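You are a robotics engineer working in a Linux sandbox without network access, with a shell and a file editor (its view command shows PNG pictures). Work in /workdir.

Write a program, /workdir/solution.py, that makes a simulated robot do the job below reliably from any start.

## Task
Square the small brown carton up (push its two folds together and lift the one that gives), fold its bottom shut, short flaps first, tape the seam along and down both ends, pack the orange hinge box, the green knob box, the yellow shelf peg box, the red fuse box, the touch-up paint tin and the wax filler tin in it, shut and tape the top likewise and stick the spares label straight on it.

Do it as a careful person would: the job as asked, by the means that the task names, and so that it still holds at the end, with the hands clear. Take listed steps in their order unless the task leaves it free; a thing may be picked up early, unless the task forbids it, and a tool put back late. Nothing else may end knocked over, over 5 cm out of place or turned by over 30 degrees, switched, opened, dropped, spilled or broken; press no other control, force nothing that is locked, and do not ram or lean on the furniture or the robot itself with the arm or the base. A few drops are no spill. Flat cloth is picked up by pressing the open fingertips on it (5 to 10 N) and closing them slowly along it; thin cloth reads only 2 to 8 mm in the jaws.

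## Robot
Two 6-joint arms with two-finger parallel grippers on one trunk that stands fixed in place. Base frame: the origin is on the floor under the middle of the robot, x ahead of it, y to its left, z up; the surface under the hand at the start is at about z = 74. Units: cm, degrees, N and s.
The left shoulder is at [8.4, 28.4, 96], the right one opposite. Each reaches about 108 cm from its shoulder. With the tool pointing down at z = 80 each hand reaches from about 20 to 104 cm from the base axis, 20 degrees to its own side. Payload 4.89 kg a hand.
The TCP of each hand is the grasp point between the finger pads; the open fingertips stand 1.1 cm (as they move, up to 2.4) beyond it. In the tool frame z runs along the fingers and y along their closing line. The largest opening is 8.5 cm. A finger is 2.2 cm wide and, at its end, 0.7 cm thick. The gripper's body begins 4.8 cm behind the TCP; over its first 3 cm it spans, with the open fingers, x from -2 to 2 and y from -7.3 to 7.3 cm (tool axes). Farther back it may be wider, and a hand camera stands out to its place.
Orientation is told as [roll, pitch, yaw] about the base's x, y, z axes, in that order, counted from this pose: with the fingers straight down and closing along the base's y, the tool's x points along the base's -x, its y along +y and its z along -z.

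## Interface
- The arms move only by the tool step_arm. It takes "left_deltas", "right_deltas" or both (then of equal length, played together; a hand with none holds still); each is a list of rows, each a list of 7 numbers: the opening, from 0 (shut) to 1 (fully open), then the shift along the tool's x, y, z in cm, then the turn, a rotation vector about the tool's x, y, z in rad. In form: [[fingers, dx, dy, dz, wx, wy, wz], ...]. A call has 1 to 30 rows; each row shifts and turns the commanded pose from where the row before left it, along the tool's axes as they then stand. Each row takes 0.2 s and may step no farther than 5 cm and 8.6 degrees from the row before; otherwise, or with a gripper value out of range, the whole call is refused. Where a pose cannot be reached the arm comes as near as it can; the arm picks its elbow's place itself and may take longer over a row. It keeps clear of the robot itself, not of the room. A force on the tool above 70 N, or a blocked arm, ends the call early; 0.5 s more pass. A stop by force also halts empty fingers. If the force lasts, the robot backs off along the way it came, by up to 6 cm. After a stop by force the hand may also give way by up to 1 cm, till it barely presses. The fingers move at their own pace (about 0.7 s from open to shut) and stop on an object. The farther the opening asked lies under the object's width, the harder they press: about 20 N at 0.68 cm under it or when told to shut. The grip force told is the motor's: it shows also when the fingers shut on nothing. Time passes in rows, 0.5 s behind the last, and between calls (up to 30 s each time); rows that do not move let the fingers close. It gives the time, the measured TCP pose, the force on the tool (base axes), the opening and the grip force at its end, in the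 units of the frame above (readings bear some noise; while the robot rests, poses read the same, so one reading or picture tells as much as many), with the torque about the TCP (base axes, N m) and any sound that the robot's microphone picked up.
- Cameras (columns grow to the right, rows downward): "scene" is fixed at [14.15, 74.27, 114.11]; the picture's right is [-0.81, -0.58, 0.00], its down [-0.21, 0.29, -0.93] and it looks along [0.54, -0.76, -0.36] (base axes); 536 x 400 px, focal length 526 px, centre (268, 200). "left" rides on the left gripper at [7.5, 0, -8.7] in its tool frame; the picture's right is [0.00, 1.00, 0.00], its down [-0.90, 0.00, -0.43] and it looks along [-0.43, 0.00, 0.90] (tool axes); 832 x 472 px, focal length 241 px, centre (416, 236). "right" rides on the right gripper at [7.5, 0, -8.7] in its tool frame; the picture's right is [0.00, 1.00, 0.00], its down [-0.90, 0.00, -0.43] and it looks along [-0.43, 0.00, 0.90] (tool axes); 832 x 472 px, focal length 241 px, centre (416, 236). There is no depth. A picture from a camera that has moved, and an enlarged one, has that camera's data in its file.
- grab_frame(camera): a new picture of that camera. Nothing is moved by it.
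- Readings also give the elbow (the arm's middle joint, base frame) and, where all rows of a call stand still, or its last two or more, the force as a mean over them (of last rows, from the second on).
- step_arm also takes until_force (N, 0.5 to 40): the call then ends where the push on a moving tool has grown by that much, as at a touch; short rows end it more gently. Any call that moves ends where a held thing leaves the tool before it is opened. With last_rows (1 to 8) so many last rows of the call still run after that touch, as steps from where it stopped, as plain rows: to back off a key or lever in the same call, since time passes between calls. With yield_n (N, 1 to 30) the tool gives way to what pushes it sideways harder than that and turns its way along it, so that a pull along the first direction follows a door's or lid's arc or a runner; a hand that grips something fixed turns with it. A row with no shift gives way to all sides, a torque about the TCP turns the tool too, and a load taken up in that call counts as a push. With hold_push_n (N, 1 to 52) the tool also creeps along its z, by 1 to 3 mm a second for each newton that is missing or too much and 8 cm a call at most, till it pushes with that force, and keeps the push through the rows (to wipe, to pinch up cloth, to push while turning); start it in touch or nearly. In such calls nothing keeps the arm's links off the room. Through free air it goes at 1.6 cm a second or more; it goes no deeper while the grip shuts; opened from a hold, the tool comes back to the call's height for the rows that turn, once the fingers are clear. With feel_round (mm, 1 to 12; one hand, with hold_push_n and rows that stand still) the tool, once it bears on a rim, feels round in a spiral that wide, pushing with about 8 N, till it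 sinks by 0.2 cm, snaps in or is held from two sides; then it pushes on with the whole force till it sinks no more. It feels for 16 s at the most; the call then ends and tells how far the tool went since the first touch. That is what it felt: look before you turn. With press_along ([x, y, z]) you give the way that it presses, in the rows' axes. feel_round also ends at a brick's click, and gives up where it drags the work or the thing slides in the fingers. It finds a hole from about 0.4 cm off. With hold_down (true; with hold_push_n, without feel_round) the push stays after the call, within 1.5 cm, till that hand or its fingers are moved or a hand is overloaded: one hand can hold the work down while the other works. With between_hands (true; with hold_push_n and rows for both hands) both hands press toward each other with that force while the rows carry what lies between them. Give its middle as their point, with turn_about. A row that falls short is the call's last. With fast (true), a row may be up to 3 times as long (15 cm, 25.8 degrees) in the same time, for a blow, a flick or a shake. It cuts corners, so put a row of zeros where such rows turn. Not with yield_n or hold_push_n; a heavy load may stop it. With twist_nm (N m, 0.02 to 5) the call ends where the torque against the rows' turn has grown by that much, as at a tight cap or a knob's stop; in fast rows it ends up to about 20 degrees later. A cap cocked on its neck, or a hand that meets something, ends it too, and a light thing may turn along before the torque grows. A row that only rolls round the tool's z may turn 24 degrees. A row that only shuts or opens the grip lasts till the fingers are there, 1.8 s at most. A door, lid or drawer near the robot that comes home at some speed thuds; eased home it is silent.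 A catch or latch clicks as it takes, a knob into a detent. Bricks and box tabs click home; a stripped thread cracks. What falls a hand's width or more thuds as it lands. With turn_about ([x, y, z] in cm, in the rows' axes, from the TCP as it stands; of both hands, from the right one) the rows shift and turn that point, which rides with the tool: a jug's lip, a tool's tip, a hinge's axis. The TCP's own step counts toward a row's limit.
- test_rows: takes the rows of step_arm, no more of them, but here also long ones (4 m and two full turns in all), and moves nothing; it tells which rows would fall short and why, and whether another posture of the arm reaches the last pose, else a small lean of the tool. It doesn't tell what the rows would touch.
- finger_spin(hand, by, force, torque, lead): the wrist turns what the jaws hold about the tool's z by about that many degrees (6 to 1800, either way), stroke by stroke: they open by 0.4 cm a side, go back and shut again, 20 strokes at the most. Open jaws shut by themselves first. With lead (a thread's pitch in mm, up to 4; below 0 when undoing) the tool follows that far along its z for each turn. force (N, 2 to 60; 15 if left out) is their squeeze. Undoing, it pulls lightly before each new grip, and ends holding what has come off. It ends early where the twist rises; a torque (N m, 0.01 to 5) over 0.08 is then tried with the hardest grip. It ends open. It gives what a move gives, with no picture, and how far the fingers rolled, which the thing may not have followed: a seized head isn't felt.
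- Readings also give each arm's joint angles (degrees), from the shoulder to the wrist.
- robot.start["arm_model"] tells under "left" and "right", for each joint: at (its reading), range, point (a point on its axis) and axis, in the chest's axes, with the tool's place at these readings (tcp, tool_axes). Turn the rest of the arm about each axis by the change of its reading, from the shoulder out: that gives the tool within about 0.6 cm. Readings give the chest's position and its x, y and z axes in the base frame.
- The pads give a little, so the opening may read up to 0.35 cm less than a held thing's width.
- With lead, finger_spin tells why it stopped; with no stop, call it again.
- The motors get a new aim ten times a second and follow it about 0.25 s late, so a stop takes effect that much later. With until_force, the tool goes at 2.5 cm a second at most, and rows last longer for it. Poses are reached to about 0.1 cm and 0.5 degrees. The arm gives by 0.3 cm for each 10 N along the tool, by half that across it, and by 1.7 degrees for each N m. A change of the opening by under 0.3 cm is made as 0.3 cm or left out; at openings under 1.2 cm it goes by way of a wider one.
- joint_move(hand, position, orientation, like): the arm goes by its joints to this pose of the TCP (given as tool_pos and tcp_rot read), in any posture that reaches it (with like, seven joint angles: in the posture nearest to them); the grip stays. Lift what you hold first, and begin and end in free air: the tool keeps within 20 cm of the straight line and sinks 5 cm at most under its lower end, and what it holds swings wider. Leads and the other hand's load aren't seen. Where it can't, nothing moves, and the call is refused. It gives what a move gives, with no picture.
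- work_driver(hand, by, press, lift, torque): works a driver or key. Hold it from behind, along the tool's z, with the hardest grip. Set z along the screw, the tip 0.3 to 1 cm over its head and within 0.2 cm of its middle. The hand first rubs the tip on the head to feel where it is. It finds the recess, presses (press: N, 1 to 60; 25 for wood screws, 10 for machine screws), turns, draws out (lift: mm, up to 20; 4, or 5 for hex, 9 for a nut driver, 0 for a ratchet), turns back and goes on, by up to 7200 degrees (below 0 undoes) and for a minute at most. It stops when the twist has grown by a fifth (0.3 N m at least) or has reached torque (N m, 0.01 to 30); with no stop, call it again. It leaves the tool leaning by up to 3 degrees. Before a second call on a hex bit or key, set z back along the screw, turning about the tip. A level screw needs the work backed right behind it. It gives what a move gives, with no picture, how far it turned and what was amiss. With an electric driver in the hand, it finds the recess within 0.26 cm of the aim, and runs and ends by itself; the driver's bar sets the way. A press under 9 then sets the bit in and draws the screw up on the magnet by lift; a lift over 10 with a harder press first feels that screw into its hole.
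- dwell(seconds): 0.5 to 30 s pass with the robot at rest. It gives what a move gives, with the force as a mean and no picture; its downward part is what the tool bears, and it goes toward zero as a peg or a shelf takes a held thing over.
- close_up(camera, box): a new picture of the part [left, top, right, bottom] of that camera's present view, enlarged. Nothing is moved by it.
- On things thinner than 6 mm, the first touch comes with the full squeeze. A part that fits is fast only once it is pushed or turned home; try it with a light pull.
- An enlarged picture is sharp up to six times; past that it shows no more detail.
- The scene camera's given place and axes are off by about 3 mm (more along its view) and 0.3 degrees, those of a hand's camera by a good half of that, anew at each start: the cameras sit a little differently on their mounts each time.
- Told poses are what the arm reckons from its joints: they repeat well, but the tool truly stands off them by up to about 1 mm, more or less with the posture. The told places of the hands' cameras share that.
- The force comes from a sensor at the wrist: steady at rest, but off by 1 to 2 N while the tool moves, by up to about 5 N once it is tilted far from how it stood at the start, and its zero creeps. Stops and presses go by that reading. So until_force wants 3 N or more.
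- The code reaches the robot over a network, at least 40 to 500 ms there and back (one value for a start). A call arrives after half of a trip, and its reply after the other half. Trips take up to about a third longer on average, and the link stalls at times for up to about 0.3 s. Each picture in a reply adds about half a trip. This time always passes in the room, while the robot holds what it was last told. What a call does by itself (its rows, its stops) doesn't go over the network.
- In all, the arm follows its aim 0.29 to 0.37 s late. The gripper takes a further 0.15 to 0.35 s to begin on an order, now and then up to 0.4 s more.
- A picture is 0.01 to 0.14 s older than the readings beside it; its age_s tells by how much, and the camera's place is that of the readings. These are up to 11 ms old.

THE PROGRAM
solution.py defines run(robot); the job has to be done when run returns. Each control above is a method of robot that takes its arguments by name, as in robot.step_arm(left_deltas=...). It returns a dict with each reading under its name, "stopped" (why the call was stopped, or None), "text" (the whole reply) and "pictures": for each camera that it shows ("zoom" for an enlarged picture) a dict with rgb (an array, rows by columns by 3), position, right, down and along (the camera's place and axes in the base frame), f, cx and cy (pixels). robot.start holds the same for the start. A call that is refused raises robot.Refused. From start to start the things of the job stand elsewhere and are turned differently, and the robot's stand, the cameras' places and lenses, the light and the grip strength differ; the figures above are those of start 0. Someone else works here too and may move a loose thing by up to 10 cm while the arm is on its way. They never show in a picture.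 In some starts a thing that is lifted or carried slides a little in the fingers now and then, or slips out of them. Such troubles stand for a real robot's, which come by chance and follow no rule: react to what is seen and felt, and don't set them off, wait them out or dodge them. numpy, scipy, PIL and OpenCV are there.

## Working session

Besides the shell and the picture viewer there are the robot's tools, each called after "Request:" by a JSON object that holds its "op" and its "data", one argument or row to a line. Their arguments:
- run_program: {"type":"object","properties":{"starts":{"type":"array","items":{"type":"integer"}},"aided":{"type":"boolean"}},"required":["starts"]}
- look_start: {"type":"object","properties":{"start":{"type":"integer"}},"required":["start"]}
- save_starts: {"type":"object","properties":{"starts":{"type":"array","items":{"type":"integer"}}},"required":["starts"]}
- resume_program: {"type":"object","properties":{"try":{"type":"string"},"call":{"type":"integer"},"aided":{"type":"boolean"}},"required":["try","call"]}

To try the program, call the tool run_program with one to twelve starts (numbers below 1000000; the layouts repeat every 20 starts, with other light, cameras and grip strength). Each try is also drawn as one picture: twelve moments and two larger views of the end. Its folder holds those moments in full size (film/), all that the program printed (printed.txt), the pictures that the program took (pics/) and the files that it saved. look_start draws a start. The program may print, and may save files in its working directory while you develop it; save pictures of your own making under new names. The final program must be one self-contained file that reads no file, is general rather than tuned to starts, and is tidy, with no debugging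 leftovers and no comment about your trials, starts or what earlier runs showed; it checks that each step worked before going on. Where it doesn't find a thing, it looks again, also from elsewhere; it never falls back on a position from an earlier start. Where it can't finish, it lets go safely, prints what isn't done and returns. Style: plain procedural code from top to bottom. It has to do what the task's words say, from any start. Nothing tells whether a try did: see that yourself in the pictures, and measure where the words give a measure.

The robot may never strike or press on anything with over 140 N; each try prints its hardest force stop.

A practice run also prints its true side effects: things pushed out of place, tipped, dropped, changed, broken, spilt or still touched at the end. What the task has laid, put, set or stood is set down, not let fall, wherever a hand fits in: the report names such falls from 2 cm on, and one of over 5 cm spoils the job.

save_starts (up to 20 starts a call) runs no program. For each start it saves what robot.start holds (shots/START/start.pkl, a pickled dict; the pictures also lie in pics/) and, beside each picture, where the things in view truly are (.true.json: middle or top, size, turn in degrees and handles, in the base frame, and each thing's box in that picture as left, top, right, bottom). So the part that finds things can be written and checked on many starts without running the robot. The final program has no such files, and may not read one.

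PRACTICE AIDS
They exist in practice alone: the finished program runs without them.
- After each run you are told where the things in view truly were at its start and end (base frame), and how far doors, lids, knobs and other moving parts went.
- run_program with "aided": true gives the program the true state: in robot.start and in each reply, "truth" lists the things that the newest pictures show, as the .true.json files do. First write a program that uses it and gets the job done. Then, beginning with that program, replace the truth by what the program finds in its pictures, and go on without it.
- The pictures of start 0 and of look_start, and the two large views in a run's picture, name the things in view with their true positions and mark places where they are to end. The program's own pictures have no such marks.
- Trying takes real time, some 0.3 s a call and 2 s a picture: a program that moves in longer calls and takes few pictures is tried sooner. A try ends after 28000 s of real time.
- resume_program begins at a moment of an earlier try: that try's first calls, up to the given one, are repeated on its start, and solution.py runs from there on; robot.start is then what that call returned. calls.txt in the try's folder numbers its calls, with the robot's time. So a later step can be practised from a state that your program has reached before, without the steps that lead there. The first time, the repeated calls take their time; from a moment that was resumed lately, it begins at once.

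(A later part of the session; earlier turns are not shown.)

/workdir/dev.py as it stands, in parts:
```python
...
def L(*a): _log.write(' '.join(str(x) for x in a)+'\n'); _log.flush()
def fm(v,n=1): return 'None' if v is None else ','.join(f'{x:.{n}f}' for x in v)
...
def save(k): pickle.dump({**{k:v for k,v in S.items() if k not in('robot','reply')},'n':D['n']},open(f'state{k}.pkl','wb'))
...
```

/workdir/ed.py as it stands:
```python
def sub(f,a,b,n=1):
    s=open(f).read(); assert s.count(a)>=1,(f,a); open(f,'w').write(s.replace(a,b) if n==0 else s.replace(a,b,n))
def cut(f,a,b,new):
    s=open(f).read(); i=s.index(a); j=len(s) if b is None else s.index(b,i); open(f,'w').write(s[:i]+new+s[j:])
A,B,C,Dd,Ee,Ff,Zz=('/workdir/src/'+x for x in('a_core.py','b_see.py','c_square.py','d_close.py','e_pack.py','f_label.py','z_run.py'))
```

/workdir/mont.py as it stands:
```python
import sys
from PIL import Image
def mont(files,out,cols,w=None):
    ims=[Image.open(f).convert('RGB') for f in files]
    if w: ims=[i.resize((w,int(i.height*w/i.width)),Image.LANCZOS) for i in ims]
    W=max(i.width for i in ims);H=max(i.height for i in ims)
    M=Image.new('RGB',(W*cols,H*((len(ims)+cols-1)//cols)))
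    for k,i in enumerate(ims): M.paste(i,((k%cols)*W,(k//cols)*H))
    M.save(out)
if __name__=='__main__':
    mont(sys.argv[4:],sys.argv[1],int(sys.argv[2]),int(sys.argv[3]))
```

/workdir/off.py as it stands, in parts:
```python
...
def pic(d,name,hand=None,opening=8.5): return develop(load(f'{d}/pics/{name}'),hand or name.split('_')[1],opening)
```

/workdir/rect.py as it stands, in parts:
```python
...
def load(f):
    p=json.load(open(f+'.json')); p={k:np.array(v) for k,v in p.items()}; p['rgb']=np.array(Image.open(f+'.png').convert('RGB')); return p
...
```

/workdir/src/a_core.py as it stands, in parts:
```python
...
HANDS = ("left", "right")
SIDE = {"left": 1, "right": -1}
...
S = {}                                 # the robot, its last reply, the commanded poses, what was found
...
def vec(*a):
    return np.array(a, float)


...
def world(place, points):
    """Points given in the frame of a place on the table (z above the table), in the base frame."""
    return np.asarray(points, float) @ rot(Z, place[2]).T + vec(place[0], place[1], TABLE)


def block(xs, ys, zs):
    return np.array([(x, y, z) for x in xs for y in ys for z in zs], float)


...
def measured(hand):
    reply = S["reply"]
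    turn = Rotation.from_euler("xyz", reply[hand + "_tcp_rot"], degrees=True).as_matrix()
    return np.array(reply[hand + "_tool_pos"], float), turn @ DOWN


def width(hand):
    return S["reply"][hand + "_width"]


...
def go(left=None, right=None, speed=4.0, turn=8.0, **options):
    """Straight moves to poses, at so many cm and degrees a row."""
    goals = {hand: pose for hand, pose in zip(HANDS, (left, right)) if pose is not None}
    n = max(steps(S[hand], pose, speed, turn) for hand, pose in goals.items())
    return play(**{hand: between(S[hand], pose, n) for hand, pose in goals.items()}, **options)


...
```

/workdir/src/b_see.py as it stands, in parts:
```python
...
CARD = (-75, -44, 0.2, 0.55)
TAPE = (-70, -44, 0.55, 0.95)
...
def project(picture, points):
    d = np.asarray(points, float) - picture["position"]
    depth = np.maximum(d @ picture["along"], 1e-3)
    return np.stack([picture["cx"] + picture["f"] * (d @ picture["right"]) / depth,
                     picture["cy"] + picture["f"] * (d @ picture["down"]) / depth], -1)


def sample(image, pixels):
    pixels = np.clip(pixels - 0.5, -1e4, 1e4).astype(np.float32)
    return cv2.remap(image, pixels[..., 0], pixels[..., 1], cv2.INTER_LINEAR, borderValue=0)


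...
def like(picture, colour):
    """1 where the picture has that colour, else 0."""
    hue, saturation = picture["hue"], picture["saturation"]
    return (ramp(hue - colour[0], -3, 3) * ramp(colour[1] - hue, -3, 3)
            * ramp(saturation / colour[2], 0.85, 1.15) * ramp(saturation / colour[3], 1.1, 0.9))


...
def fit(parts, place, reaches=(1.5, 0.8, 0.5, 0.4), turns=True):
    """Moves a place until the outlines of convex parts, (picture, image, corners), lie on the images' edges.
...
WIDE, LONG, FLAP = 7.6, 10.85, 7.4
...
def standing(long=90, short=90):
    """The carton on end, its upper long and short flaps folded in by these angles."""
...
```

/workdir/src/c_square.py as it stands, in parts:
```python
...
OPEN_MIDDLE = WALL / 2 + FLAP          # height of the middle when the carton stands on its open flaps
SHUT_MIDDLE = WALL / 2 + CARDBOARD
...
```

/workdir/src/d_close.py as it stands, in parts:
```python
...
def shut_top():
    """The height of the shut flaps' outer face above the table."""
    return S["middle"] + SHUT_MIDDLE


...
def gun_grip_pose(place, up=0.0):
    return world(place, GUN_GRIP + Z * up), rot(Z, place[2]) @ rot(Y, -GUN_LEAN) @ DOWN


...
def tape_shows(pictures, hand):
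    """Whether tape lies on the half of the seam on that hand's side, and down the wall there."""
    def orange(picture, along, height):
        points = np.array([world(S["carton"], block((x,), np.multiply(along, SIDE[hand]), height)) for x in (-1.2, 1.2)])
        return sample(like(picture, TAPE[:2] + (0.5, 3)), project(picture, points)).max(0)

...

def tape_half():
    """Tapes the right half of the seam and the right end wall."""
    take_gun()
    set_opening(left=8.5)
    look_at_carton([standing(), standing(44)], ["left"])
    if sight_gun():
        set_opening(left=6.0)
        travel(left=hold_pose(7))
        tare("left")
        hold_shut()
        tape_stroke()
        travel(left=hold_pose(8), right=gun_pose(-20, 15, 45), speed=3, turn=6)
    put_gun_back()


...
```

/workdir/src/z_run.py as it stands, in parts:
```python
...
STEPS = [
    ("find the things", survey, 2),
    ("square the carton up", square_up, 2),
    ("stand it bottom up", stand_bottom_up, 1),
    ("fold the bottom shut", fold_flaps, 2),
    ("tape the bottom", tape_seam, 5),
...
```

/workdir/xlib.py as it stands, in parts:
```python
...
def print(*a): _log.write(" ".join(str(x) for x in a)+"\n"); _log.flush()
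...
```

View /workdir/v/a.png

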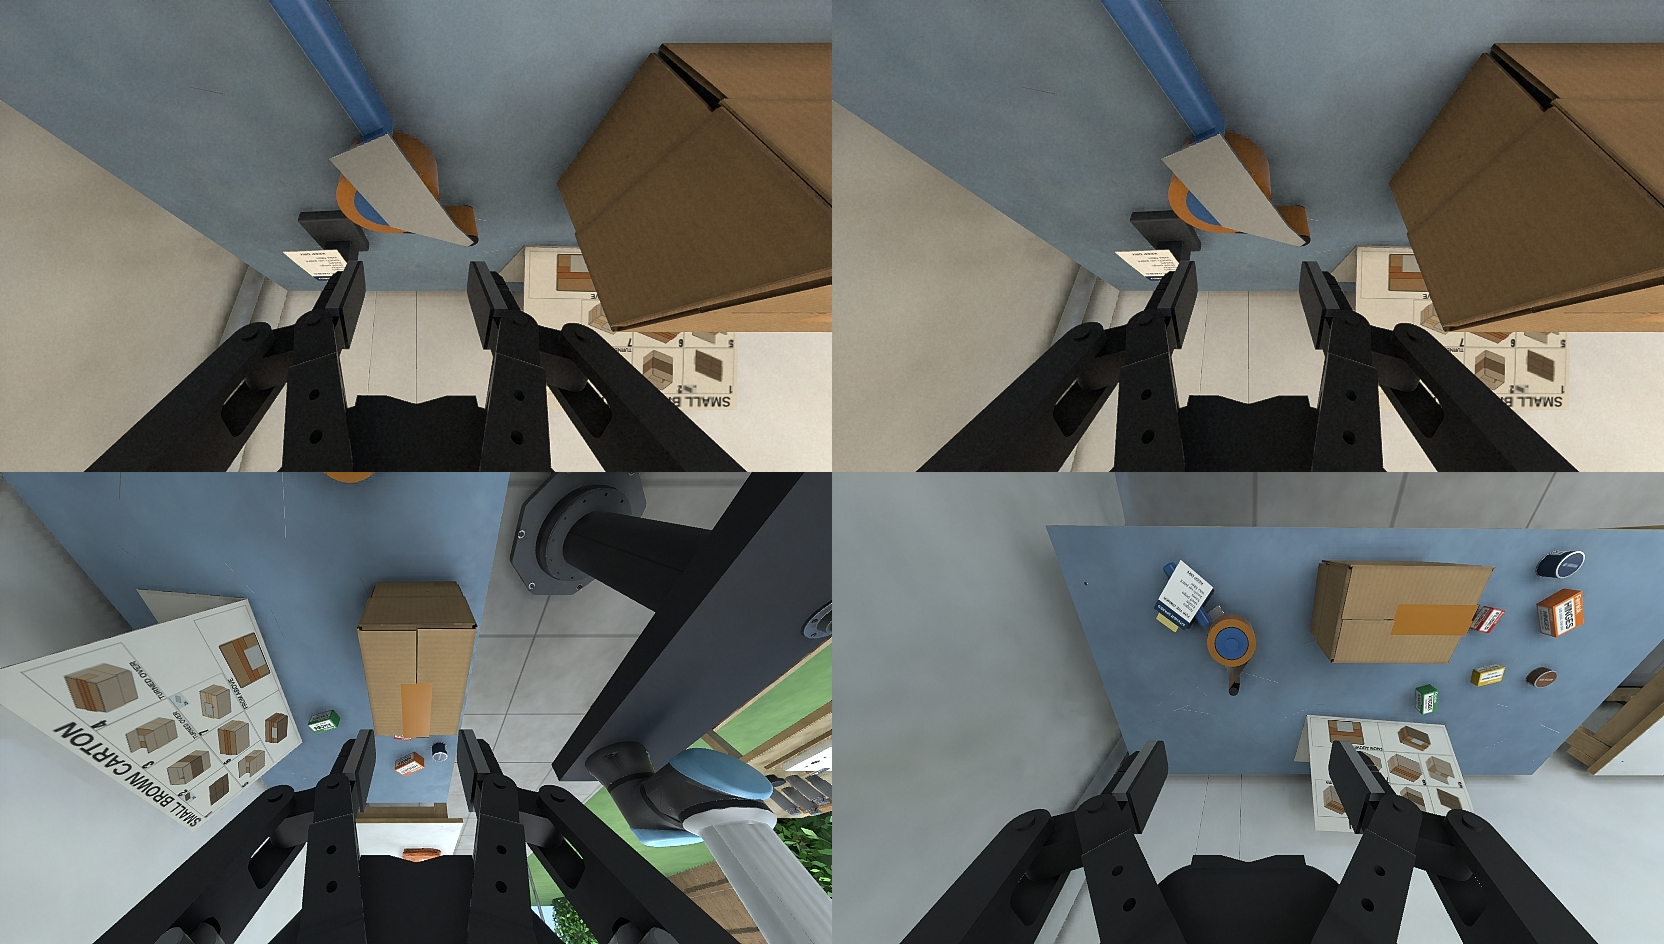

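```bash
cd /workdir && grep -n "^==" runs/053_start16/log.txt | cut -c1-90; sed -n '/tape the top/,$p' runs/053_start16/log.txt | grep -v "see_gun\|take_gun\|carry\|hold_shut" | cut -c1-110 | head -40; echo; sed -n '/tape the top/,$p' runs/053_start17/log.txt | grep -v "see_gun\|take_gun\|carry" | cut -c1-110 | head -34
```

```text
1:== 0 find the things (call 0, clock 0, real 0) 
5:== 1 square the carton up (call 4, clock 4, real 6) 
14:== 2 stand it bottom up (call 37, clock 69, real 90) 
16:== 3 fold the bottom shut (call 44, clock 88, real 111) 
20:== 4 tape the bottom (call 72, clock 132, real 158) 
50:== 5 stand it upright (call 239, clock 414, real 502) 
54:== 6 pack it (call 257, clock 455, real 543) 
97:== 7 fold the top shut (call 383, clock 700, real 789) 
101:== 8 tape the top (call 410, clock 745, real 844) 
176:== 9 stick the label on (call 890, clock 1573, real 1970) 
183:== end (call 975, clock 1697, real 2125) 
== 8 tape the top (call 410, clock 745, real 844) 
  #413 see_carton 66.72,9.63,-0.57 share 0.92 true c 59.3,9.6,79.2 y90.0 t90 bw=89 lw=91 ltf=87 btf=40 rw=91 r
  #413 tape_shows False
  #423 see_carton 66.76,9.54,-0.28 share 0.92 true c 59.3,9.6,79.2 y90.0 t90 lw=91 ltf=87 btf=40 rw=91 rtf=87 
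  #427 sight_gun True lean 34.3 {'tilt': 90}
  #465 tape_stroke roller -0.82,-0.96,0.00
  #477 see_carton 66.75,9.63,-0.46 share 0.90 true c 59.3,9.6,79.2 y90.0 t90 bw=89 lw=91 ltf=90 btf=90 rw=91 r
  #477 tape_shows True
  #477 tape_shows False
  #487 see_carton 66.95,9.54,50.50 share 0.83 true c 62.2,3.8,79.2 y140.0 t90 bw=89 lw=91 ltf=90 btf=90 rw=91 
  #497 see_carton 67.26,9.51,-50.27 share 0.91 true c 71.9,3.7,79.2 y-140.0 t90 bw=89 lw=91 ltf=90 btf=90 rw=9
  #508 see_carton 67.00,9.54,0.99 share 0.75 true c 74.4,9.4,79.2 y-89.0 t90 bw=89 lw=91 ltf=90 btf=90 rw=91 r
  #508 tape_shows False
  #518 see_carton 67.02,9.56,1.02 share 1.00 true c 74.4,9.4,79.2 y-89.0 t90 lw=91 ltf=90 btf=90 rw=91 rtf=90 
  #522 sight_gun True lean 33.6 {'tilt': 90}
  #566 tape_stroke roller -0.69,-0.91,0.00
  #578 see_carton 67.04,9.71,1.01 share 0.75 true c 74.4,9.6,79.2 y-89.0 t90 bw=89 lw=91 ltf=90 btf=90 rw=91 r
  #578 tape_shows False
  #588 see_carton 67.06,9.63,1.27 share 0.95 true c 74.4,9.6,79.2 y-89.0 t90 lw=91 ltf=90 btf=90 rw=91 rtf=90 
  #592 sight_gun True lean 33.9 {'tilt': 90}
  #626 tape_stroke roller -0.71,-0.81,0.00
  #638 see_carton 67.05,9.74,1.12 share 0.73 true c 74.4,9.6,79.2 y-89.0 t90 bw=89 lw=91 ltf=90 btf=90 rw=91 r
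  #638 tape_shows False
  #648 see_carton 67.07,9.59,1.26 share 0.98 true c 74.4,9.6,79.2 y-89.0 t90 lw=91 ltf=90 btf=90 rw=91 rtf=90 
  #652 sight_gun True lean 33.7 {'tilt': 90}
  #694 tape_stroke roller -0.63,-0.58,0.00
  #706 see_carton 67.07,9.77,1.19 share 0.76 true c 74.4,9.7,79.2 y-89.0 t90 bw=89 lw=91 ltf=90 btf=90 rw=91 r
  #706 tape_shows False
  #716 see_carton 67.09,9.69,1.33 share 0.98 true c 74.4,9.7,79.2 y-89.0 t90 lw=91 ltf=90 btf=90 rw=91 rtf=90 
  #720 sight_gun True lean 34.2 {'tilt': 90}
  #753 tape_stroke roller -0.68,-0.91,0.00
  #765 see_carton 67.07,9.81,1.06 share 0.74 true c 74.5,9.7,79.2 y-89.0 t90 bw=89 lw=91 ltf=90 btf=90 rw=91 r
  #765 tape_shows False
  #775 see_carton 67.11,9.75,1.28 share 0.99 true c 74.5,9.7,79.2 y-89.0 t90 lw=91 ltf=90 btf=90 rw=91 rtf=90 
  #779 sight_gun True lean 34.2 {'tilt': 90}
  #818 tape_stroke roller -0.53,-0.96,0.00
  #829 see_carton 67.08,9.84,1.14 share 0.76 true c 74.5,9.8,79.2 y-89.0 t90 bw=89 lw=91 ltf=90 btf=90 rw=91 r
  #829 tape_shows False
  #839 see_carton 67.11,9.76,1.30 share 0.98 true c 74.5,9.8,79.2 y-89.0 t90 lw=91 ltf=90 btf=90 rw=91 rtf=90 
  #843 sight_gun True lean 34.2 {'tilt': 90}

== 8 tape the top (call 391, clock 854, real 930) 
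  #394 see_carton 63.23,3.81,1.02 share 0.95 true c 55.8,3.9,79.2 y91.0 t90 bw=88 btf=42 lw=92 ltf=88 rtf=90 r
  #394 tape_shows False
  #404 see_carton 63.22,3.89,0.68 share 0.87 true c 55.8,3.9,79.2 y91.0 t90 btf=42 lw=92 ltf=88 rtf=90 rw=92 f
  #406 sight_gun True lean 42.8 {'tilt': 95}
  #410 hold_shut -1.1,-2.6,14.6 z -1.12
  #420 hold_shut -0.2,2.6,13.8 z -0.88
  #446 tape_stroke roller -0.18,-0.79,0.00
  #458 see_carton 63.25,3.84,0.80 share 0.91 true c 55.8,3.9,79.2 y91.0 t90 bw=88 btf=90 lw=92 ltf=90 rtf=90 r
  #458 tape_shows False
  #468 see_carton 63.22,3.87,0.76 share 0.93 true c 55.8,3.9,79.2 y91.0 t90 btf=90 lw=92 ltf=90 rtf=90 rw=92 f
  #472 sight_gun True lean 43.1 {'tilt': 91}
  #475 hold_shut -1.3,-2.3,15.1 z -1.10
  #485 hold_shut -0.1,-0.3,14.9 z -1.06
  #505 tape_stroke roller -0.06,-0.69,0.00
  #517 see_carton 63.25,3.85,0.85 share 0.91 true c 55.8,3.9,79.2 y91.0 t90 bw=88 btf=90 lw=92 ltf=90 rtf=90 r
  #517 tape_shows False
  #527 see_carton 63.22,3.88,0.77 share 0.94 true c 55.8,3.9,79.2 y91.0 t90 btf=90 lw=92 ltf=90 rtf=90 rw=92 f
  #529 sight_gun True lean 42.0 {'tilt': 94}
  #532 hold_shut -2.0,-1.6,15.9 z -1.09
  #542 hold_shut -1.6,1.0,14.9 z -1.05
  #567 tape_stroke roller -0.27,-0.63,0.00
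  #579 see_carton 63.27,3.89,0.90 share 0.92 true c 55.9,3.9,79.2 y91.0 t90 bw=88 btf=90 lw=92 ltf=90 rtf=90 r
  #579 tape_shows False
  #589 see_carton 63.23,3.91,0.78 share 0.95 true c 55.9,3.9,79.2 y91.0 t90 btf=90 lw=92 ltf=90 rtf=90 rw=92 f
  #591 sight_gun True lean 37.2 {'tilt': 89}
  #594 hold_shut -1.1,-2.7,16.5 z -1.08
  #604 hold_shut 0.3,-0.8,15.0 z -1.03
  #630 tape_stroke roller -0.27,-0.76,0.00
  #642 see_carton 63.27,3.92,0.97 share 0.91 true c 55.9,3.9,79.2 y91.0 t90 bw=88 btf=90 lw=92 ltf=90 rtf=90 r
  #642 tape_shows False
  #652 see_carton 63.26,3.98,0.94 share 0.88 true c 55.9,3.9,79.2 y91.0 t90 btf=90 lw=92 ltf=90 rtf=90 rw=92 f
  #654 sight_gun True lean 41.7 {'tilt': 93}
  #657 hold_shut -0.9,-3.1,15.3 z -1.10
```

```bash
cd /workdir && sed -n '/#443 SLIP/,/fold the top/p' runs/053_start19/log.txt | cut -c1-140 | awk 'NR<26 || NR%6==0' | head -50;  sed -n '/#443 SLIP/,/fold the top/p' runs/053_start19/log.txt | tail -12 | cut -c1-300
```

```text
   #443 SLIP stopped in row 7 (left hand): the held thing left  71.4,11.8,98.0
   #443 heard: thud
FAILED #443 Failed('the touch-up paint tin slipped out of the fingers')
== 6 pack it (call 447, clock 820, real 973) 
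  #450 see_carton 63.39,3.62,0.04 share 0.64 true c 55.7,4.0,79.2 y90.0 t90 bw=89 lw=91 ltf=0 btf=0 rw=91 ftf=1 rtf=-0
  #453 see_item tou err 0.12,0.17,0.00
  #456 see_item tou None
  #459 see_item tou err 0.19,0.13,0.00
  #462 see_item tou None
  #465 see_item tou err 0.18,0.21,0.00
  #468 see_item tou None
  #471 see_item tou err 0.15,0.17,0.00
  #474 see_item tou None
  #477 see_item tou err 0.18,0.14,0.00
  #480 see_item tou None
  #483 see_item tou None
  #485 see_item tou None
  #487 see_item tou err 0.01,0.16,0.00
  #490 see_item tou None
FAILED #490 Failed('the touch-up paint tin could not be picked up')
== 6 pack it (call 494, clock 886, real 1028) 
  #497 see_carton 63.38,3.56,-0.12 share 0.63 true c 55.7,4.0,79.2 y90.0 t90 bw=89 lw=91 ltf=0 btf=0 rw=91 ftf=1 rtf=-0
  #500 see_item tou err 0.12,0.21,0.00
  #503 see_item tou None
  #506 see_item tou err 0.12,0.19,0.00
  #521 see_item tou None
  #537 see_item tou None
  #553 see_item tou err 0.18,0.11,0.00
  #571 see_item tou err 0.16,0.15,0.00
FAILED #584 Failed('the touch-up paint tin could not be picked up')
  #603 see_item tou None
  #619 see_item tou None
== 6 pack it (call 635, clock 1085, real 1181) 
  #653 see_item tou err 0.27,0.14,0.00
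  #669 see_item tou err 0.31,0.12,0.00
  #692 see_carton 63.15,4.07,0.29 share 0.88 true c 55.7,4.0,79.2 y90.0 t90 bbf=90 bw=89 ltf=0 btf=0 rw=91 rbf=90 rtf=-0
  #663 see_item tou err 0.08,0.19,0.00
  #666 see_item tou None
  #669 see_item tou err 0.31,0.12,0.00
  #672 see_item tou err 0.22,0.21,0.00
  #676 take_item tou span 4.6 w 4.92 suits False
  #681 lower 1.34 F -1.2,1.5,-2.5
  #686 see_item tou err 0.37,0.06,0.00
  #690 take_item tou span 4.6 w 4.51 suits True
  #692 see_carton 63.15,4.07,0.29 share 0.88 true c 55.7,4.0,79.2 y90.0 t90 bbf=90 bw=89 ltf=0 btf=0 rw=91 rbf=90 rtf=-0
  #696 lower -0.00 F -1.5,1.5,-3.0
  #699 put_in ora -3.6,0.4,2.5 y-90 t0 | gre 3.1,0.2,2.4 y92 t3 | yel 1.5,-7.2,2.0 y-180 t0 | red 3.6,0.1,5.6 y-89 t3 | tou -3.3,0.3,6.3 y81 t0 | wax 0.1,7.1,1.9 y67 t0
== 7 fold the top shut (call 700, clock 1192, real 1269) 
```

```bash
cd /workdir && cat off.py dbg.py rect.py | head -90; ls runs/053_start17/pics | grep png | tr '\n' ' ' | cut -c1-1500
```

```text
import glob,json,sys,pickle
exec(''.join(open(f).read() for f in sorted(glob.glob('/workdir/src/*.py'))))
from PIL import Image
from rect import load
np.set_printoptions(precision=2,suppress=True,linewidth=220)
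def state(run,k):
    d=glob.glob(f'/workdir/runs/{run:03d}_*')[0]; S.clear(); S.update(pickle.load(open(f'{d}/state{k}.pkl','rb'))); return d
def pic(d,name,hand=None,opening=8.5): return develop(load(f'{d}/pics/{name}'),hand or name.split('_')[1],opening)
from off import *
def overlay(p,mask,shape,place,crop=(276,40,556,320)):
    im=p['rgb'].copy(); m=np.dstack([np.uint8(mask*p['free']*255)]*3)
    for a in(im,m):
        cv2.polylines(a,[cv2.convexHull(np.int32(project(p,world(place,shape))*8))],True,(255,0,0),1,cv2.LINE_AA,3)
    return np.vstack([a[crop[1]:crop[3],crop[0]:crop[2]] for a in(im,m)])
import numpy as np,json,cv2
from PIL import Image
def load(f):
    p=json.load(open(f+'.json')); p={k:np.array(v) for k,v in p.items()}; p['rgb']=np.array(Image.open(f+'.png').convert('RGB')); return p
def plane(p,o,u,v,ur,vr,s):
    U,V=np.meshgrid(np.arange(ur[0],ur[1],1/s),np.arange(vr[1],vr[0],-1/s))
    d=np.array(o)+U[...,None]*np.array(u)+V[...,None]*np.array(v)-p['position']; z=d@p['along']
    return cv2.remap(p['rgb'],(p['cx']+p['f']*(d@p['right'])/z-.5).astype('f4'),(p['cy']+p['f']*(d@p['down'])/z-.5).astype('f4'),cv2.INTER_CUBIC)
def grid(im,ur,vr,s,st=1):
    im=im.copy()
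    for a in range(int(np.ceil(ur[0])),int(ur[1])+1,st):
        x=int((a-ur[0])*s); im[::3,x:x+1]=(255,255,0); cv2.putText(im,str(a),(x+2,12),0,.4,(255,255,0))
    for a in range(int(np.ceil(vr[0])),int(vr[1])+1,st):
        y=int((vr[1]-a)*s); im[y:y+1,::3]=(255,255,0); cv2.putText(im,str(a),(2,y-2),0,.4,(255,255,0))
    return im
000_left.png 000_right.png 000_scene.png 003_left.png 004_right.png 007_left.png 008_right.png 018_left.png 019_right.png 030_left.png 031_right.png 050_left.png 051_right.png 065_left.png 066_right.png 081_left.png 082_right.png 098_left.png 099_right.png 1002_right.png 1009_left.png 1011_zoom.png 103_right.png 1062_left.png 1063_right.png 1066_right.png 1073_left.png 1075_zoom.png 111_left.png 1122_left.png 1123_right.png 1126_right.png 1133_left.png 1135_zoom.png 114_zoom.png 1182_left.png 1183_right.png 1186_right.png 1193_left.png 1195_zoom.png 1243_left.png 1244_right.png 1247_right.png 1254_left.png 1256_zoom.png 1304_left.png 1305_right.png 1308_right.png 1315_left.png 1317_zoom.png 1362_left.png 1363_right.png 1372_left.png 1373_right.png 1382_left.png 1383_right.png 1393_left.png 1394_right.png 1397_right.png 1405_left.png 1407_zoom.png 1454_left.png 1455_right.png 1458_right.png 1465_left.png 1467_zoom.png 1513_left.png 1514_right.png 1517_right.png 1524_left.png 1526_zoom.png 1575_left.png 1576_right.png 1579_right.png 1586_left.png 1588_zoom.png 1640_left.png 1641_right.png 1644_right.png 1651_left.png 1653_zoom.png 1700_left.png 1701_right.png 1704_right.png 1711_left.png 1714_zoom.png 171_left.png 172_right.png 1760_left.png 1761_right.png 1763_left.png 1764_right.png 1766_right.png 1776_zoom.png 182_left.png 183_right.png 1842_left.png 1843_right.png 193_left.png 194_right.png 206_left.png 207_right.png 210_right.png 218_left.png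 220_zoom.png 276_left.png 277_
```

```bash
cd /workdir && cat > t1.py <<'E'
from off import *
import os
def crop(f): return np.array(Image.open(f).convert('RGB'))[20:330,230:600]
rows=[]
for d,n in(('runs/053_start17',(1182,)),('runs/053_start17',(1842,)),('runs/053_start16',(800,))):
    fs=sorted(glob.glob(d+'/pics/*_left.png'),key=lambda f:int(os.path.basename(f).split('_')[0]))
    k=[int(os.path.basename(f).split('_')[0]) for f in fs]
    k=[a for a in k if a>=n[0] and os.path.exists(f'{d}/pics/{a+1:03d}_right.png')][0]; print(d,k)
    rows.append(np.vstack([crop(f'{d}/pics/{k:03d}_left.png'),crop(f'{d}/pics/{k+1:03d}_right.png')]))
Image.fromarray(np.hstack(rows)).resize((1665,930),Image.LANCZOS).save('v/a.png')
E
python3 t1.py
```

```text
runs/053_start17 1182
runs/053_start17 1842
runs/053_start16 825
```

View /workdir/v/a.png

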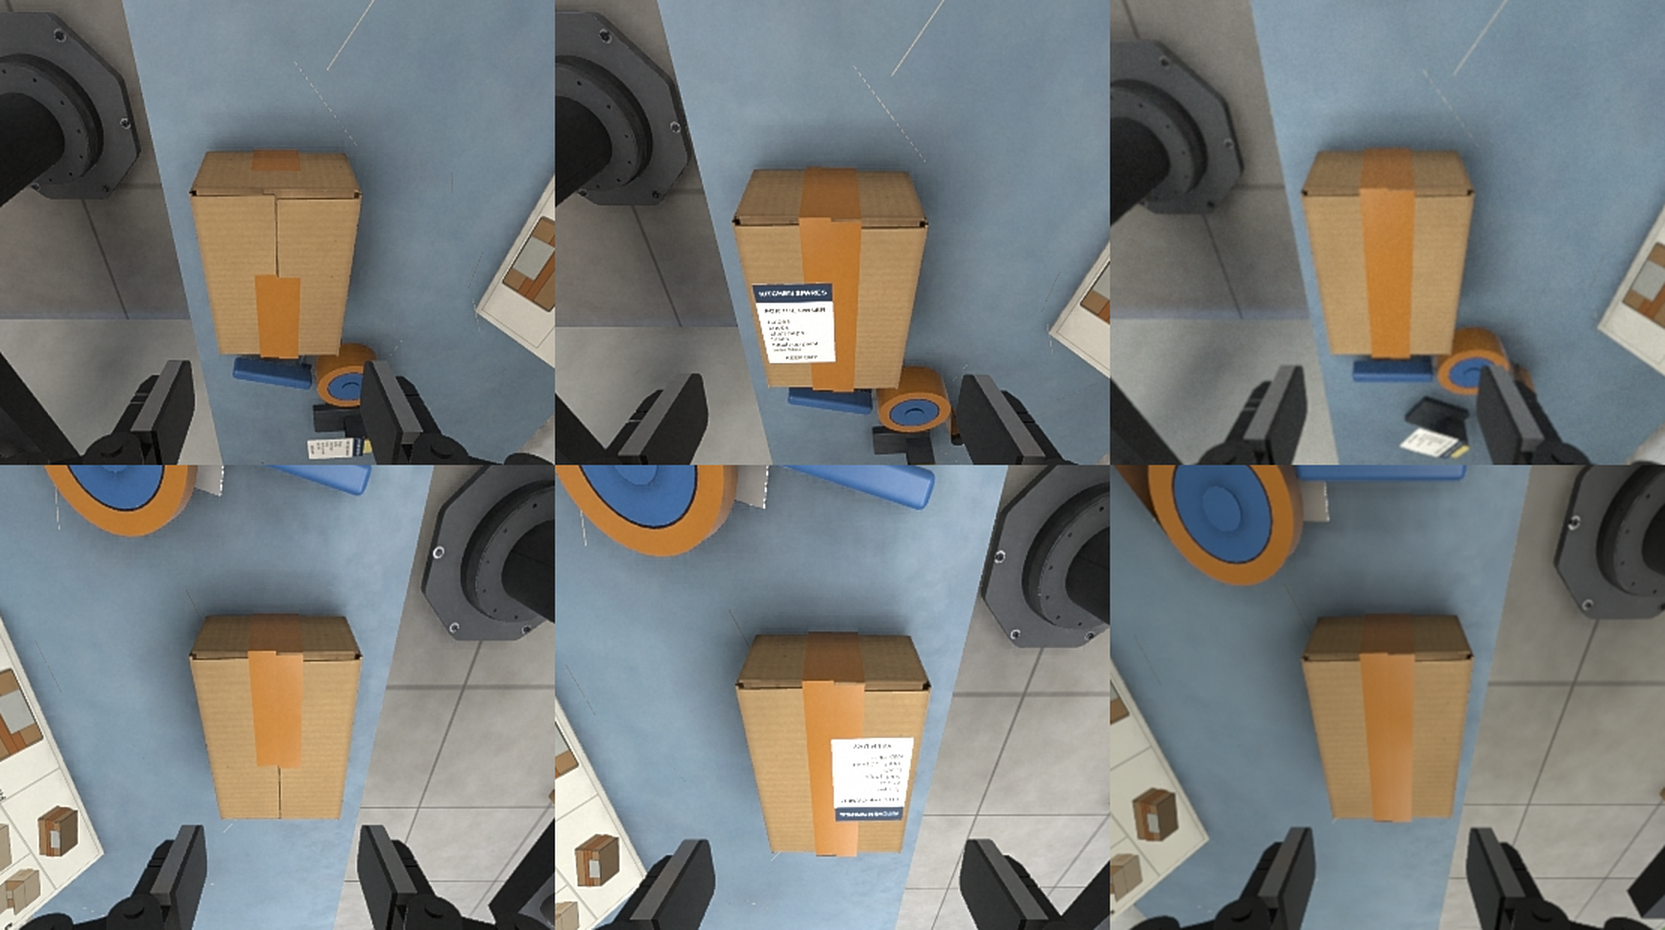

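```bash
cd /workdir && cat > t1.py <<'E'
from off import *
import os
out=[]
for d in sorted(glob.glob('runs/05[23]_start*')):
    if not os.path.exists(d+'/state9.pkl'): continue
    st=pickle.load(open(d+'/state9.pkl','rb')); S.clear(); S.update(st)
    ks=sorted(int(os.path.basename(f).split('_')[0]) for f in glob.glob(d+'/pics/*_left.png'))
    n=0
    for k in ks:
        if not os.path.exists(f'{d}/pics/{k+1:03d}_right.png'): continue
        z=json.load(open(f'{d}/pics/{k:03d}_left.json'))['position'][2]
        mid={118:OPEN_MIDDLE}.get(0)
        P=[pic(d,f'{k:03d}_left',opening=4.6),pic(d,f'{k+1:03d}_right',opening=4.6)] if 108<z<122 else None
        if not P: continue
        S['middle']=OPEN_MIDDLE if z>113.5 else SHUT_MIDDLE
        cards=[like(p,CARD[:3]+TAPE[3:]) for p in P]
        pl,sh=fit([(p,c,standing()) for p,c in zip(P,cards)],st['work'],(3,2,1,.5,.4))
        if sh<.72 or abs(pl[2])>9: continue
        S['carton']=pl
        def warm(p,along,height):
            w=p['saturation'].astype('f4')
            a=np.array([sample(w,project(p,world(pl,block((x,),along,height)))[None])[0] for x in(-1.2,1.2,-4.2,4.2)])
            return a[:2].max(0),a[2:].mean(0)
        for i,h in enumerate(HANDS):
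            wl=warm(P[i],(LONG*SIDE[h],),shut_top()-vec(1.5,2.8,4.1))
            sm=[warm(p,np.arange(.9,9.5,1.7)*SIDE[h],(shut_top()+.2,)) for p in P]
            sd=np.maximum(*[a-b for a,b in sm])
            out.append((d[5:],k,h[0],round(z),wl[0].min(),wl[1].mean(),(wl[0]-wl[1]).min(),(wl[0]-wl[1]).max(),sd.min(),sd.max(),tape_shows(P,h)))
pickle.dump(out,open('v/ts.pkl','wb'))
E
time python3 t1.py; python3 - <<'E'
import pickle,numpy as np
o=pickle.load(open('/workdir/v/ts.pkl','rb')); print(len(o))
a=np.array([x[4:] for x in o],float)
print(np.histogram(a[:,2],np.arange(-.1,.45,.025))); print(np.histogram(a[:,4],np.arange(-.1,.45,.025))[0])
for x in o:
    if (x[8]>.1)!=x[10] and not(x[0] in('053_start17','053_start16') and x[1]>620) or .03<x[6]<.12 and x[1]<900: print(x[:4],np.round(x[4:10],2),x[10])
E
```

```text
260
(array([ 0,  0,  0, 82, 52,  0,  0,  0,  0,  0,  2, 19, 33, 13, 15, 20, 17,
        5,  0,  1,  1]), array([-1.00000000e-01, -7.50000000e-02, -5.00000000e-02, -2.50000000e-02,
       -2.77555756e-17,  2.50000000e-02,  5.00000000e-02,  7.50000000e-02,
        1.00000000e-01,  1.25000000e-01,  1.50000000e-01,  1.75000000e-01,
        2.00000000e-01,  2.25000000e-01,  2.50000000e-01,  2.75000000e-01,
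        3.00000000e-01,  3.25000000e-01,  3.50000000e-01,  3.75000000e-01,
        4.00000000e-01,  4.25000000e-01]))
[ 3 13 36 40 41  0  0  0  0  0  0  0  0  0  0  0  0  0  0  6 13]
real	0m42.035s
user	0m38.198s
sys	0m1.201s
```

```bash
cd /workdir && python3 - <<'E'
from ed import *
cut(Dd,'    def orange(picture, along, height):','\n\ndef tape_half','''    def deeper(picture, along, height):
        """How much deeper the colour is on the seam than beside it."""
        lines = [block((x,), np.multiply(along, SIDE[hand]), height) for x in (-1.2, 1.2, -4.2, 4.2)]
        saturation = sample(picture["saturation"], project(picture, world(S["carton"], lines)))
        return saturation[:2].max(0) - saturation[2:].mean(0)

    seam = np.maximum(*(deeper(picture, np.arange(0.9, 9.5, 1.7), (shut_top() + 0.2,)) for picture in pictures))
    wall = deeper(pictures[HANDS.index(hand)], (LONG,), shut_top() - vec(1.5, 2.8, 4.1))
    return seam.min() > 0.15 and wall.min() > 0.08
''')
E
cat > tmp_exp.py <<'E'

def exp():
    rb=S['robot']
    def show(tag):
        r=rb.grab_frame(camera='right'); t=D['truth'].get('blue tape gun',{})
        Image.fromarray(r['pictures']['right']['rgb']).save(f'e{tag}.png')
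        L(tag,'tcp',fm(measured('right')[0]),'w',width('right'),'F',fm(S['reply']['right_force']),'M',fm(S['reply']['right_moment'],2),'gf',S['reply']['right_gripper_force'],t.get('centre'),t.get('handles'),t.get('yaw'),t.get('tilt'),'blue tape gun' in D['fresh'])
    S['opening','right']=0; S['load','right']=None
    show('a')
    for up in (26,20,14,9,6):
        r=go(right=gun_grip_pose(S['gun'],up),speed=3); show(str(up)); L(r)
STEPS[4]=('exp',exp,1)
E
python3 mk.py 4 4 53_10 @113 x; sed -n 62,68p runs/053_start10/calls.txt; python3 -c "
import pickle;s=pickle.load(open('/workdir/runs/053_start10/stateF114.pkl','rb'));print(s['gun'],s['gun home'],s['edge'],s['work'])"
```

```text
resume runs/053_start10 call 113
62 131.5 s grab_frame
63 133.3 s step_arm
64 136.6 s step_arm
65 139.1 s step_arm
66 141.1 s step_arm
67 144.1 s step_arm
68 146.3 s step_arm
[ 5.89898974e+01 -2.51376963e+01  3.80343509e-02  1.00000000e+00] [ 5.89898974e+01 -2.51376963e+01  3.80343509e-02  1.00000000e+00] 45.0 [63.  3.  0.]
```

Request:
{"op": "resume_program", "data": {
  "try": "053_start10",
  "call": 113,
  "aided": true
}}

```text
start 10: the program ran to its end; ended at 251 s after 15 calls; force stops 0; side effects: none; picture: runs/054_start10/film.png
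truly, at the start (base frame, cm): small brown carton middle [63.9, 11.9, 74.2], turned -87.0 degrees; orange hinge box middle [53.5, 41.4, 75.8], turned 161.0 degrees; small brown carton inside top [59.5, 11.6, 81.6], turned -87.0 degrees; green knob box middle [75.7, 40.5, 75.8], turned -26.0 degrees; yellow shelf peg box middle [66.4, 39.9, 75.3], turned -136.0 degrees; red fuse box middle [82.3, 21.9, 75.4], turned 40.0 degrees; touch-up paint tin middle [81.6, 14.8, 76.0], turned 179.0 degrees; wax filler tin middle [72.2, 58.0, 75.2], turned -155.0 degrees; spares label middle [79.8, -38.1, 81.5], turned -85.0 degrees; small brown carton back bottom flap middle [56.1, -3.1, 75.1], turned to 0.0 degrees (shut 90.0, open 0.0); small brown carton back wall middle [64.8, -2.6, 75.1], turned to 178.0 degrees (shut 90.0, open 0.0); blue tape gun middle [68.3, -23.4, 76.9], turned 0.0 degrees; small brown carton back top flap middle [73.5, -2.0, 75.1], turned to 0.0 degrees (shut 90.0, open 0.0); small brown carton front bottom flap middle [55.2, 11.4, 74.2], turned to 0.0 degrees (shut 90.0, open 0.0); small brown carton left bottom flap middle [55.4, 14.7, 74.8], turned to 0.0 degrees (shut 90.0, open 0.0); small brown carton left wall middle [63.7, 15.2, 74.8], turned to 2.0 degrees (shut 90.0, open 0.0)
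truly, at the end (base frame, cm): small brown carton middle [55.4, 3.9, 86.4], turned -92.0 degrees; orange hinge box middle [53.5, 41.4, 75.8], turned 161.0 degrees; small brown carton inside top [62.8, 3.7, 90.9], turned -92.0 degrees; green knob box middle [75.7, 40.5, 75.8], turned -26.0 degrees; yellow shelf peg box middle [66.4, 39.9, 75.3], turned -136.0 degrees; red fuse box middle [82.3, 21.9, 75.4], turned 40.0 degrees; touch-up paint tin middle [81.6, 14.8, 76.0], turned 179.0 degrees; wax filler tin middle [72.2, 58.0, 75.2], turned -155.0 degrees; spares label middle [79.8, -38.1, 81.5], turned -85.0 degrees; small brown carton left bottom flap middle [63.1, 10.7, 91.1], turned to 90.1 degrees (shut 90.0, open 0.0); small brown carton back bottom flap middle [66.6, 3.6, 91.4], turned to 90.3 degrees (shut 90.0, open 0.0); small brown carton front bottom flap middle [59.1, 3.8, 91.4], turned to 90.3 degrees (shut 90.0, open 0.0); small brown carton left wall middle [63.3, 14.4, 86.4], turned to 90.1 degrees (shut 90.0, open 0.0); small brown carton right bottom flap middle [62.6, -3.3, 90.6], turned to 98.0 degrees (shut 90.0, open 0.0); small brown carton back wall middle [70.3, 3.4, 86.4], turned to 89.9 degrees (shut 90.0, open 0.0); small brown carton right wall middle [62.5, -7.0, 86.4], turned to 90.1 degrees (shut 90.0, open 0.0)
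truly, parts that move: small brown carton back bottom flap turns from 90 (shut) to 0 (open) degrees: 0 at the start, 0 to 90.3 on the way, 90.3 at the end; small brown carton back wall turns from 90 (shut) to 0 (open) degrees: 178 at the start, 45 to 178 on the way, 89.9 at the end; small brown carton back top flap turns from 90 (shut) to 0 (open) degrees: 0 at the start, 0 to 1.7 on the way, 1.4 at the end; small brown carton front bottom flap turns from 90 (shut) to 0 (open) degrees: 0 at the start, 0 to 90.4 on the way, 90.3 at the end; small brown carton left bottom flap turns from 90 (shut) to 0 (open) degrees: 0 at the start, 0 to 153.5 on the way, 90.1 at the end; small brown carton left wall turns from 90 (shut) to 0 (open) degrees: 2 at the start, 2 to 135 on the way, 90.1 at the end; small brown carton left top flap turns from 90 (shut) to 0 (open) degrees: 0 at the start, 0 to 0 on the way, 0 at the end; small brown carton front top flap turns from 90 (shut) to 0 (open) degrees: 0 at the start, -0.2 to 0.1 on the way, 0.1 at the end
The carton is packed, taped and labelled.
```

```bash
cd /workdir && cat runs/054_start10/log.txt | cut -c1-220 && python3 mont.py v/a.png 3 555 runs/054_start10/e{a,26,20,14,9,6}.png
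```

```text
== 4 exp (call 113, clock 232, real 327) 
a tcp 62.5,-25.1,109.2 w 2.2 F 2.4,1.4,-4.4 M -0.20,0.54,-0.11 gf 42.5 [68.3, -23.3, 108.7] [[59.0, -25.1, 109.3]] 0.0 3 True
26 tcp 62.5,-25.1,103.2 w 2.2 F 2.6,1.6,-3.7 M -0.25,0.62,-0.15 gf 42.7 [68.5, -23.4, 102.8] [[59.1, -25.1, 103.3]] 0.0 3 True
None
20 tcp 62.6,-25.1,97.2 w 2.2 F 2.3,2.0,-4.1 M -0.26,0.58,-0.18 gf 42.6 [68.5, -23.4, 96.8] [[59.1, -25.1, 97.3]] 0.0 3 True
None
14 tcp 62.6,-25.1,91.2 w 2.2 F 2.4,2.4,-4.0 M -0.29,0.63,-0.20 gf 42.9 [68.5, -23.4, 90.8] [[59.1, -25.1, 91.3]] 0.0 3 True
None
   #121 SLIP stopped in row 2 (right hand): the held thing left 62.5,-25.1,86.2
   #121 heard: thud
9 tcp 62.5,-25.1,86.2 w 0.0 F 2.2,1.4,-0.3 M -0.11,0.20,-0.14 gf 31.6 [63.5, -27.4, 78.8] [[55.0, -30.8, 76.1]] 24.0 102 True
stopped in row 2 (right hand): the held thing left the tool; the commanded pose is now the measured one
6 tcp 62.5,-25.1,83.2 w 0.0 F 2.2,1.8,-0.2 M -0.16,0.20,-0.16 gf 30.8 [64.3, -29.3, 78.6] [[55.5, -31.6, 75.8]] 14.0 90 True
None
== end (call 128, clock 251, real 355) 
```

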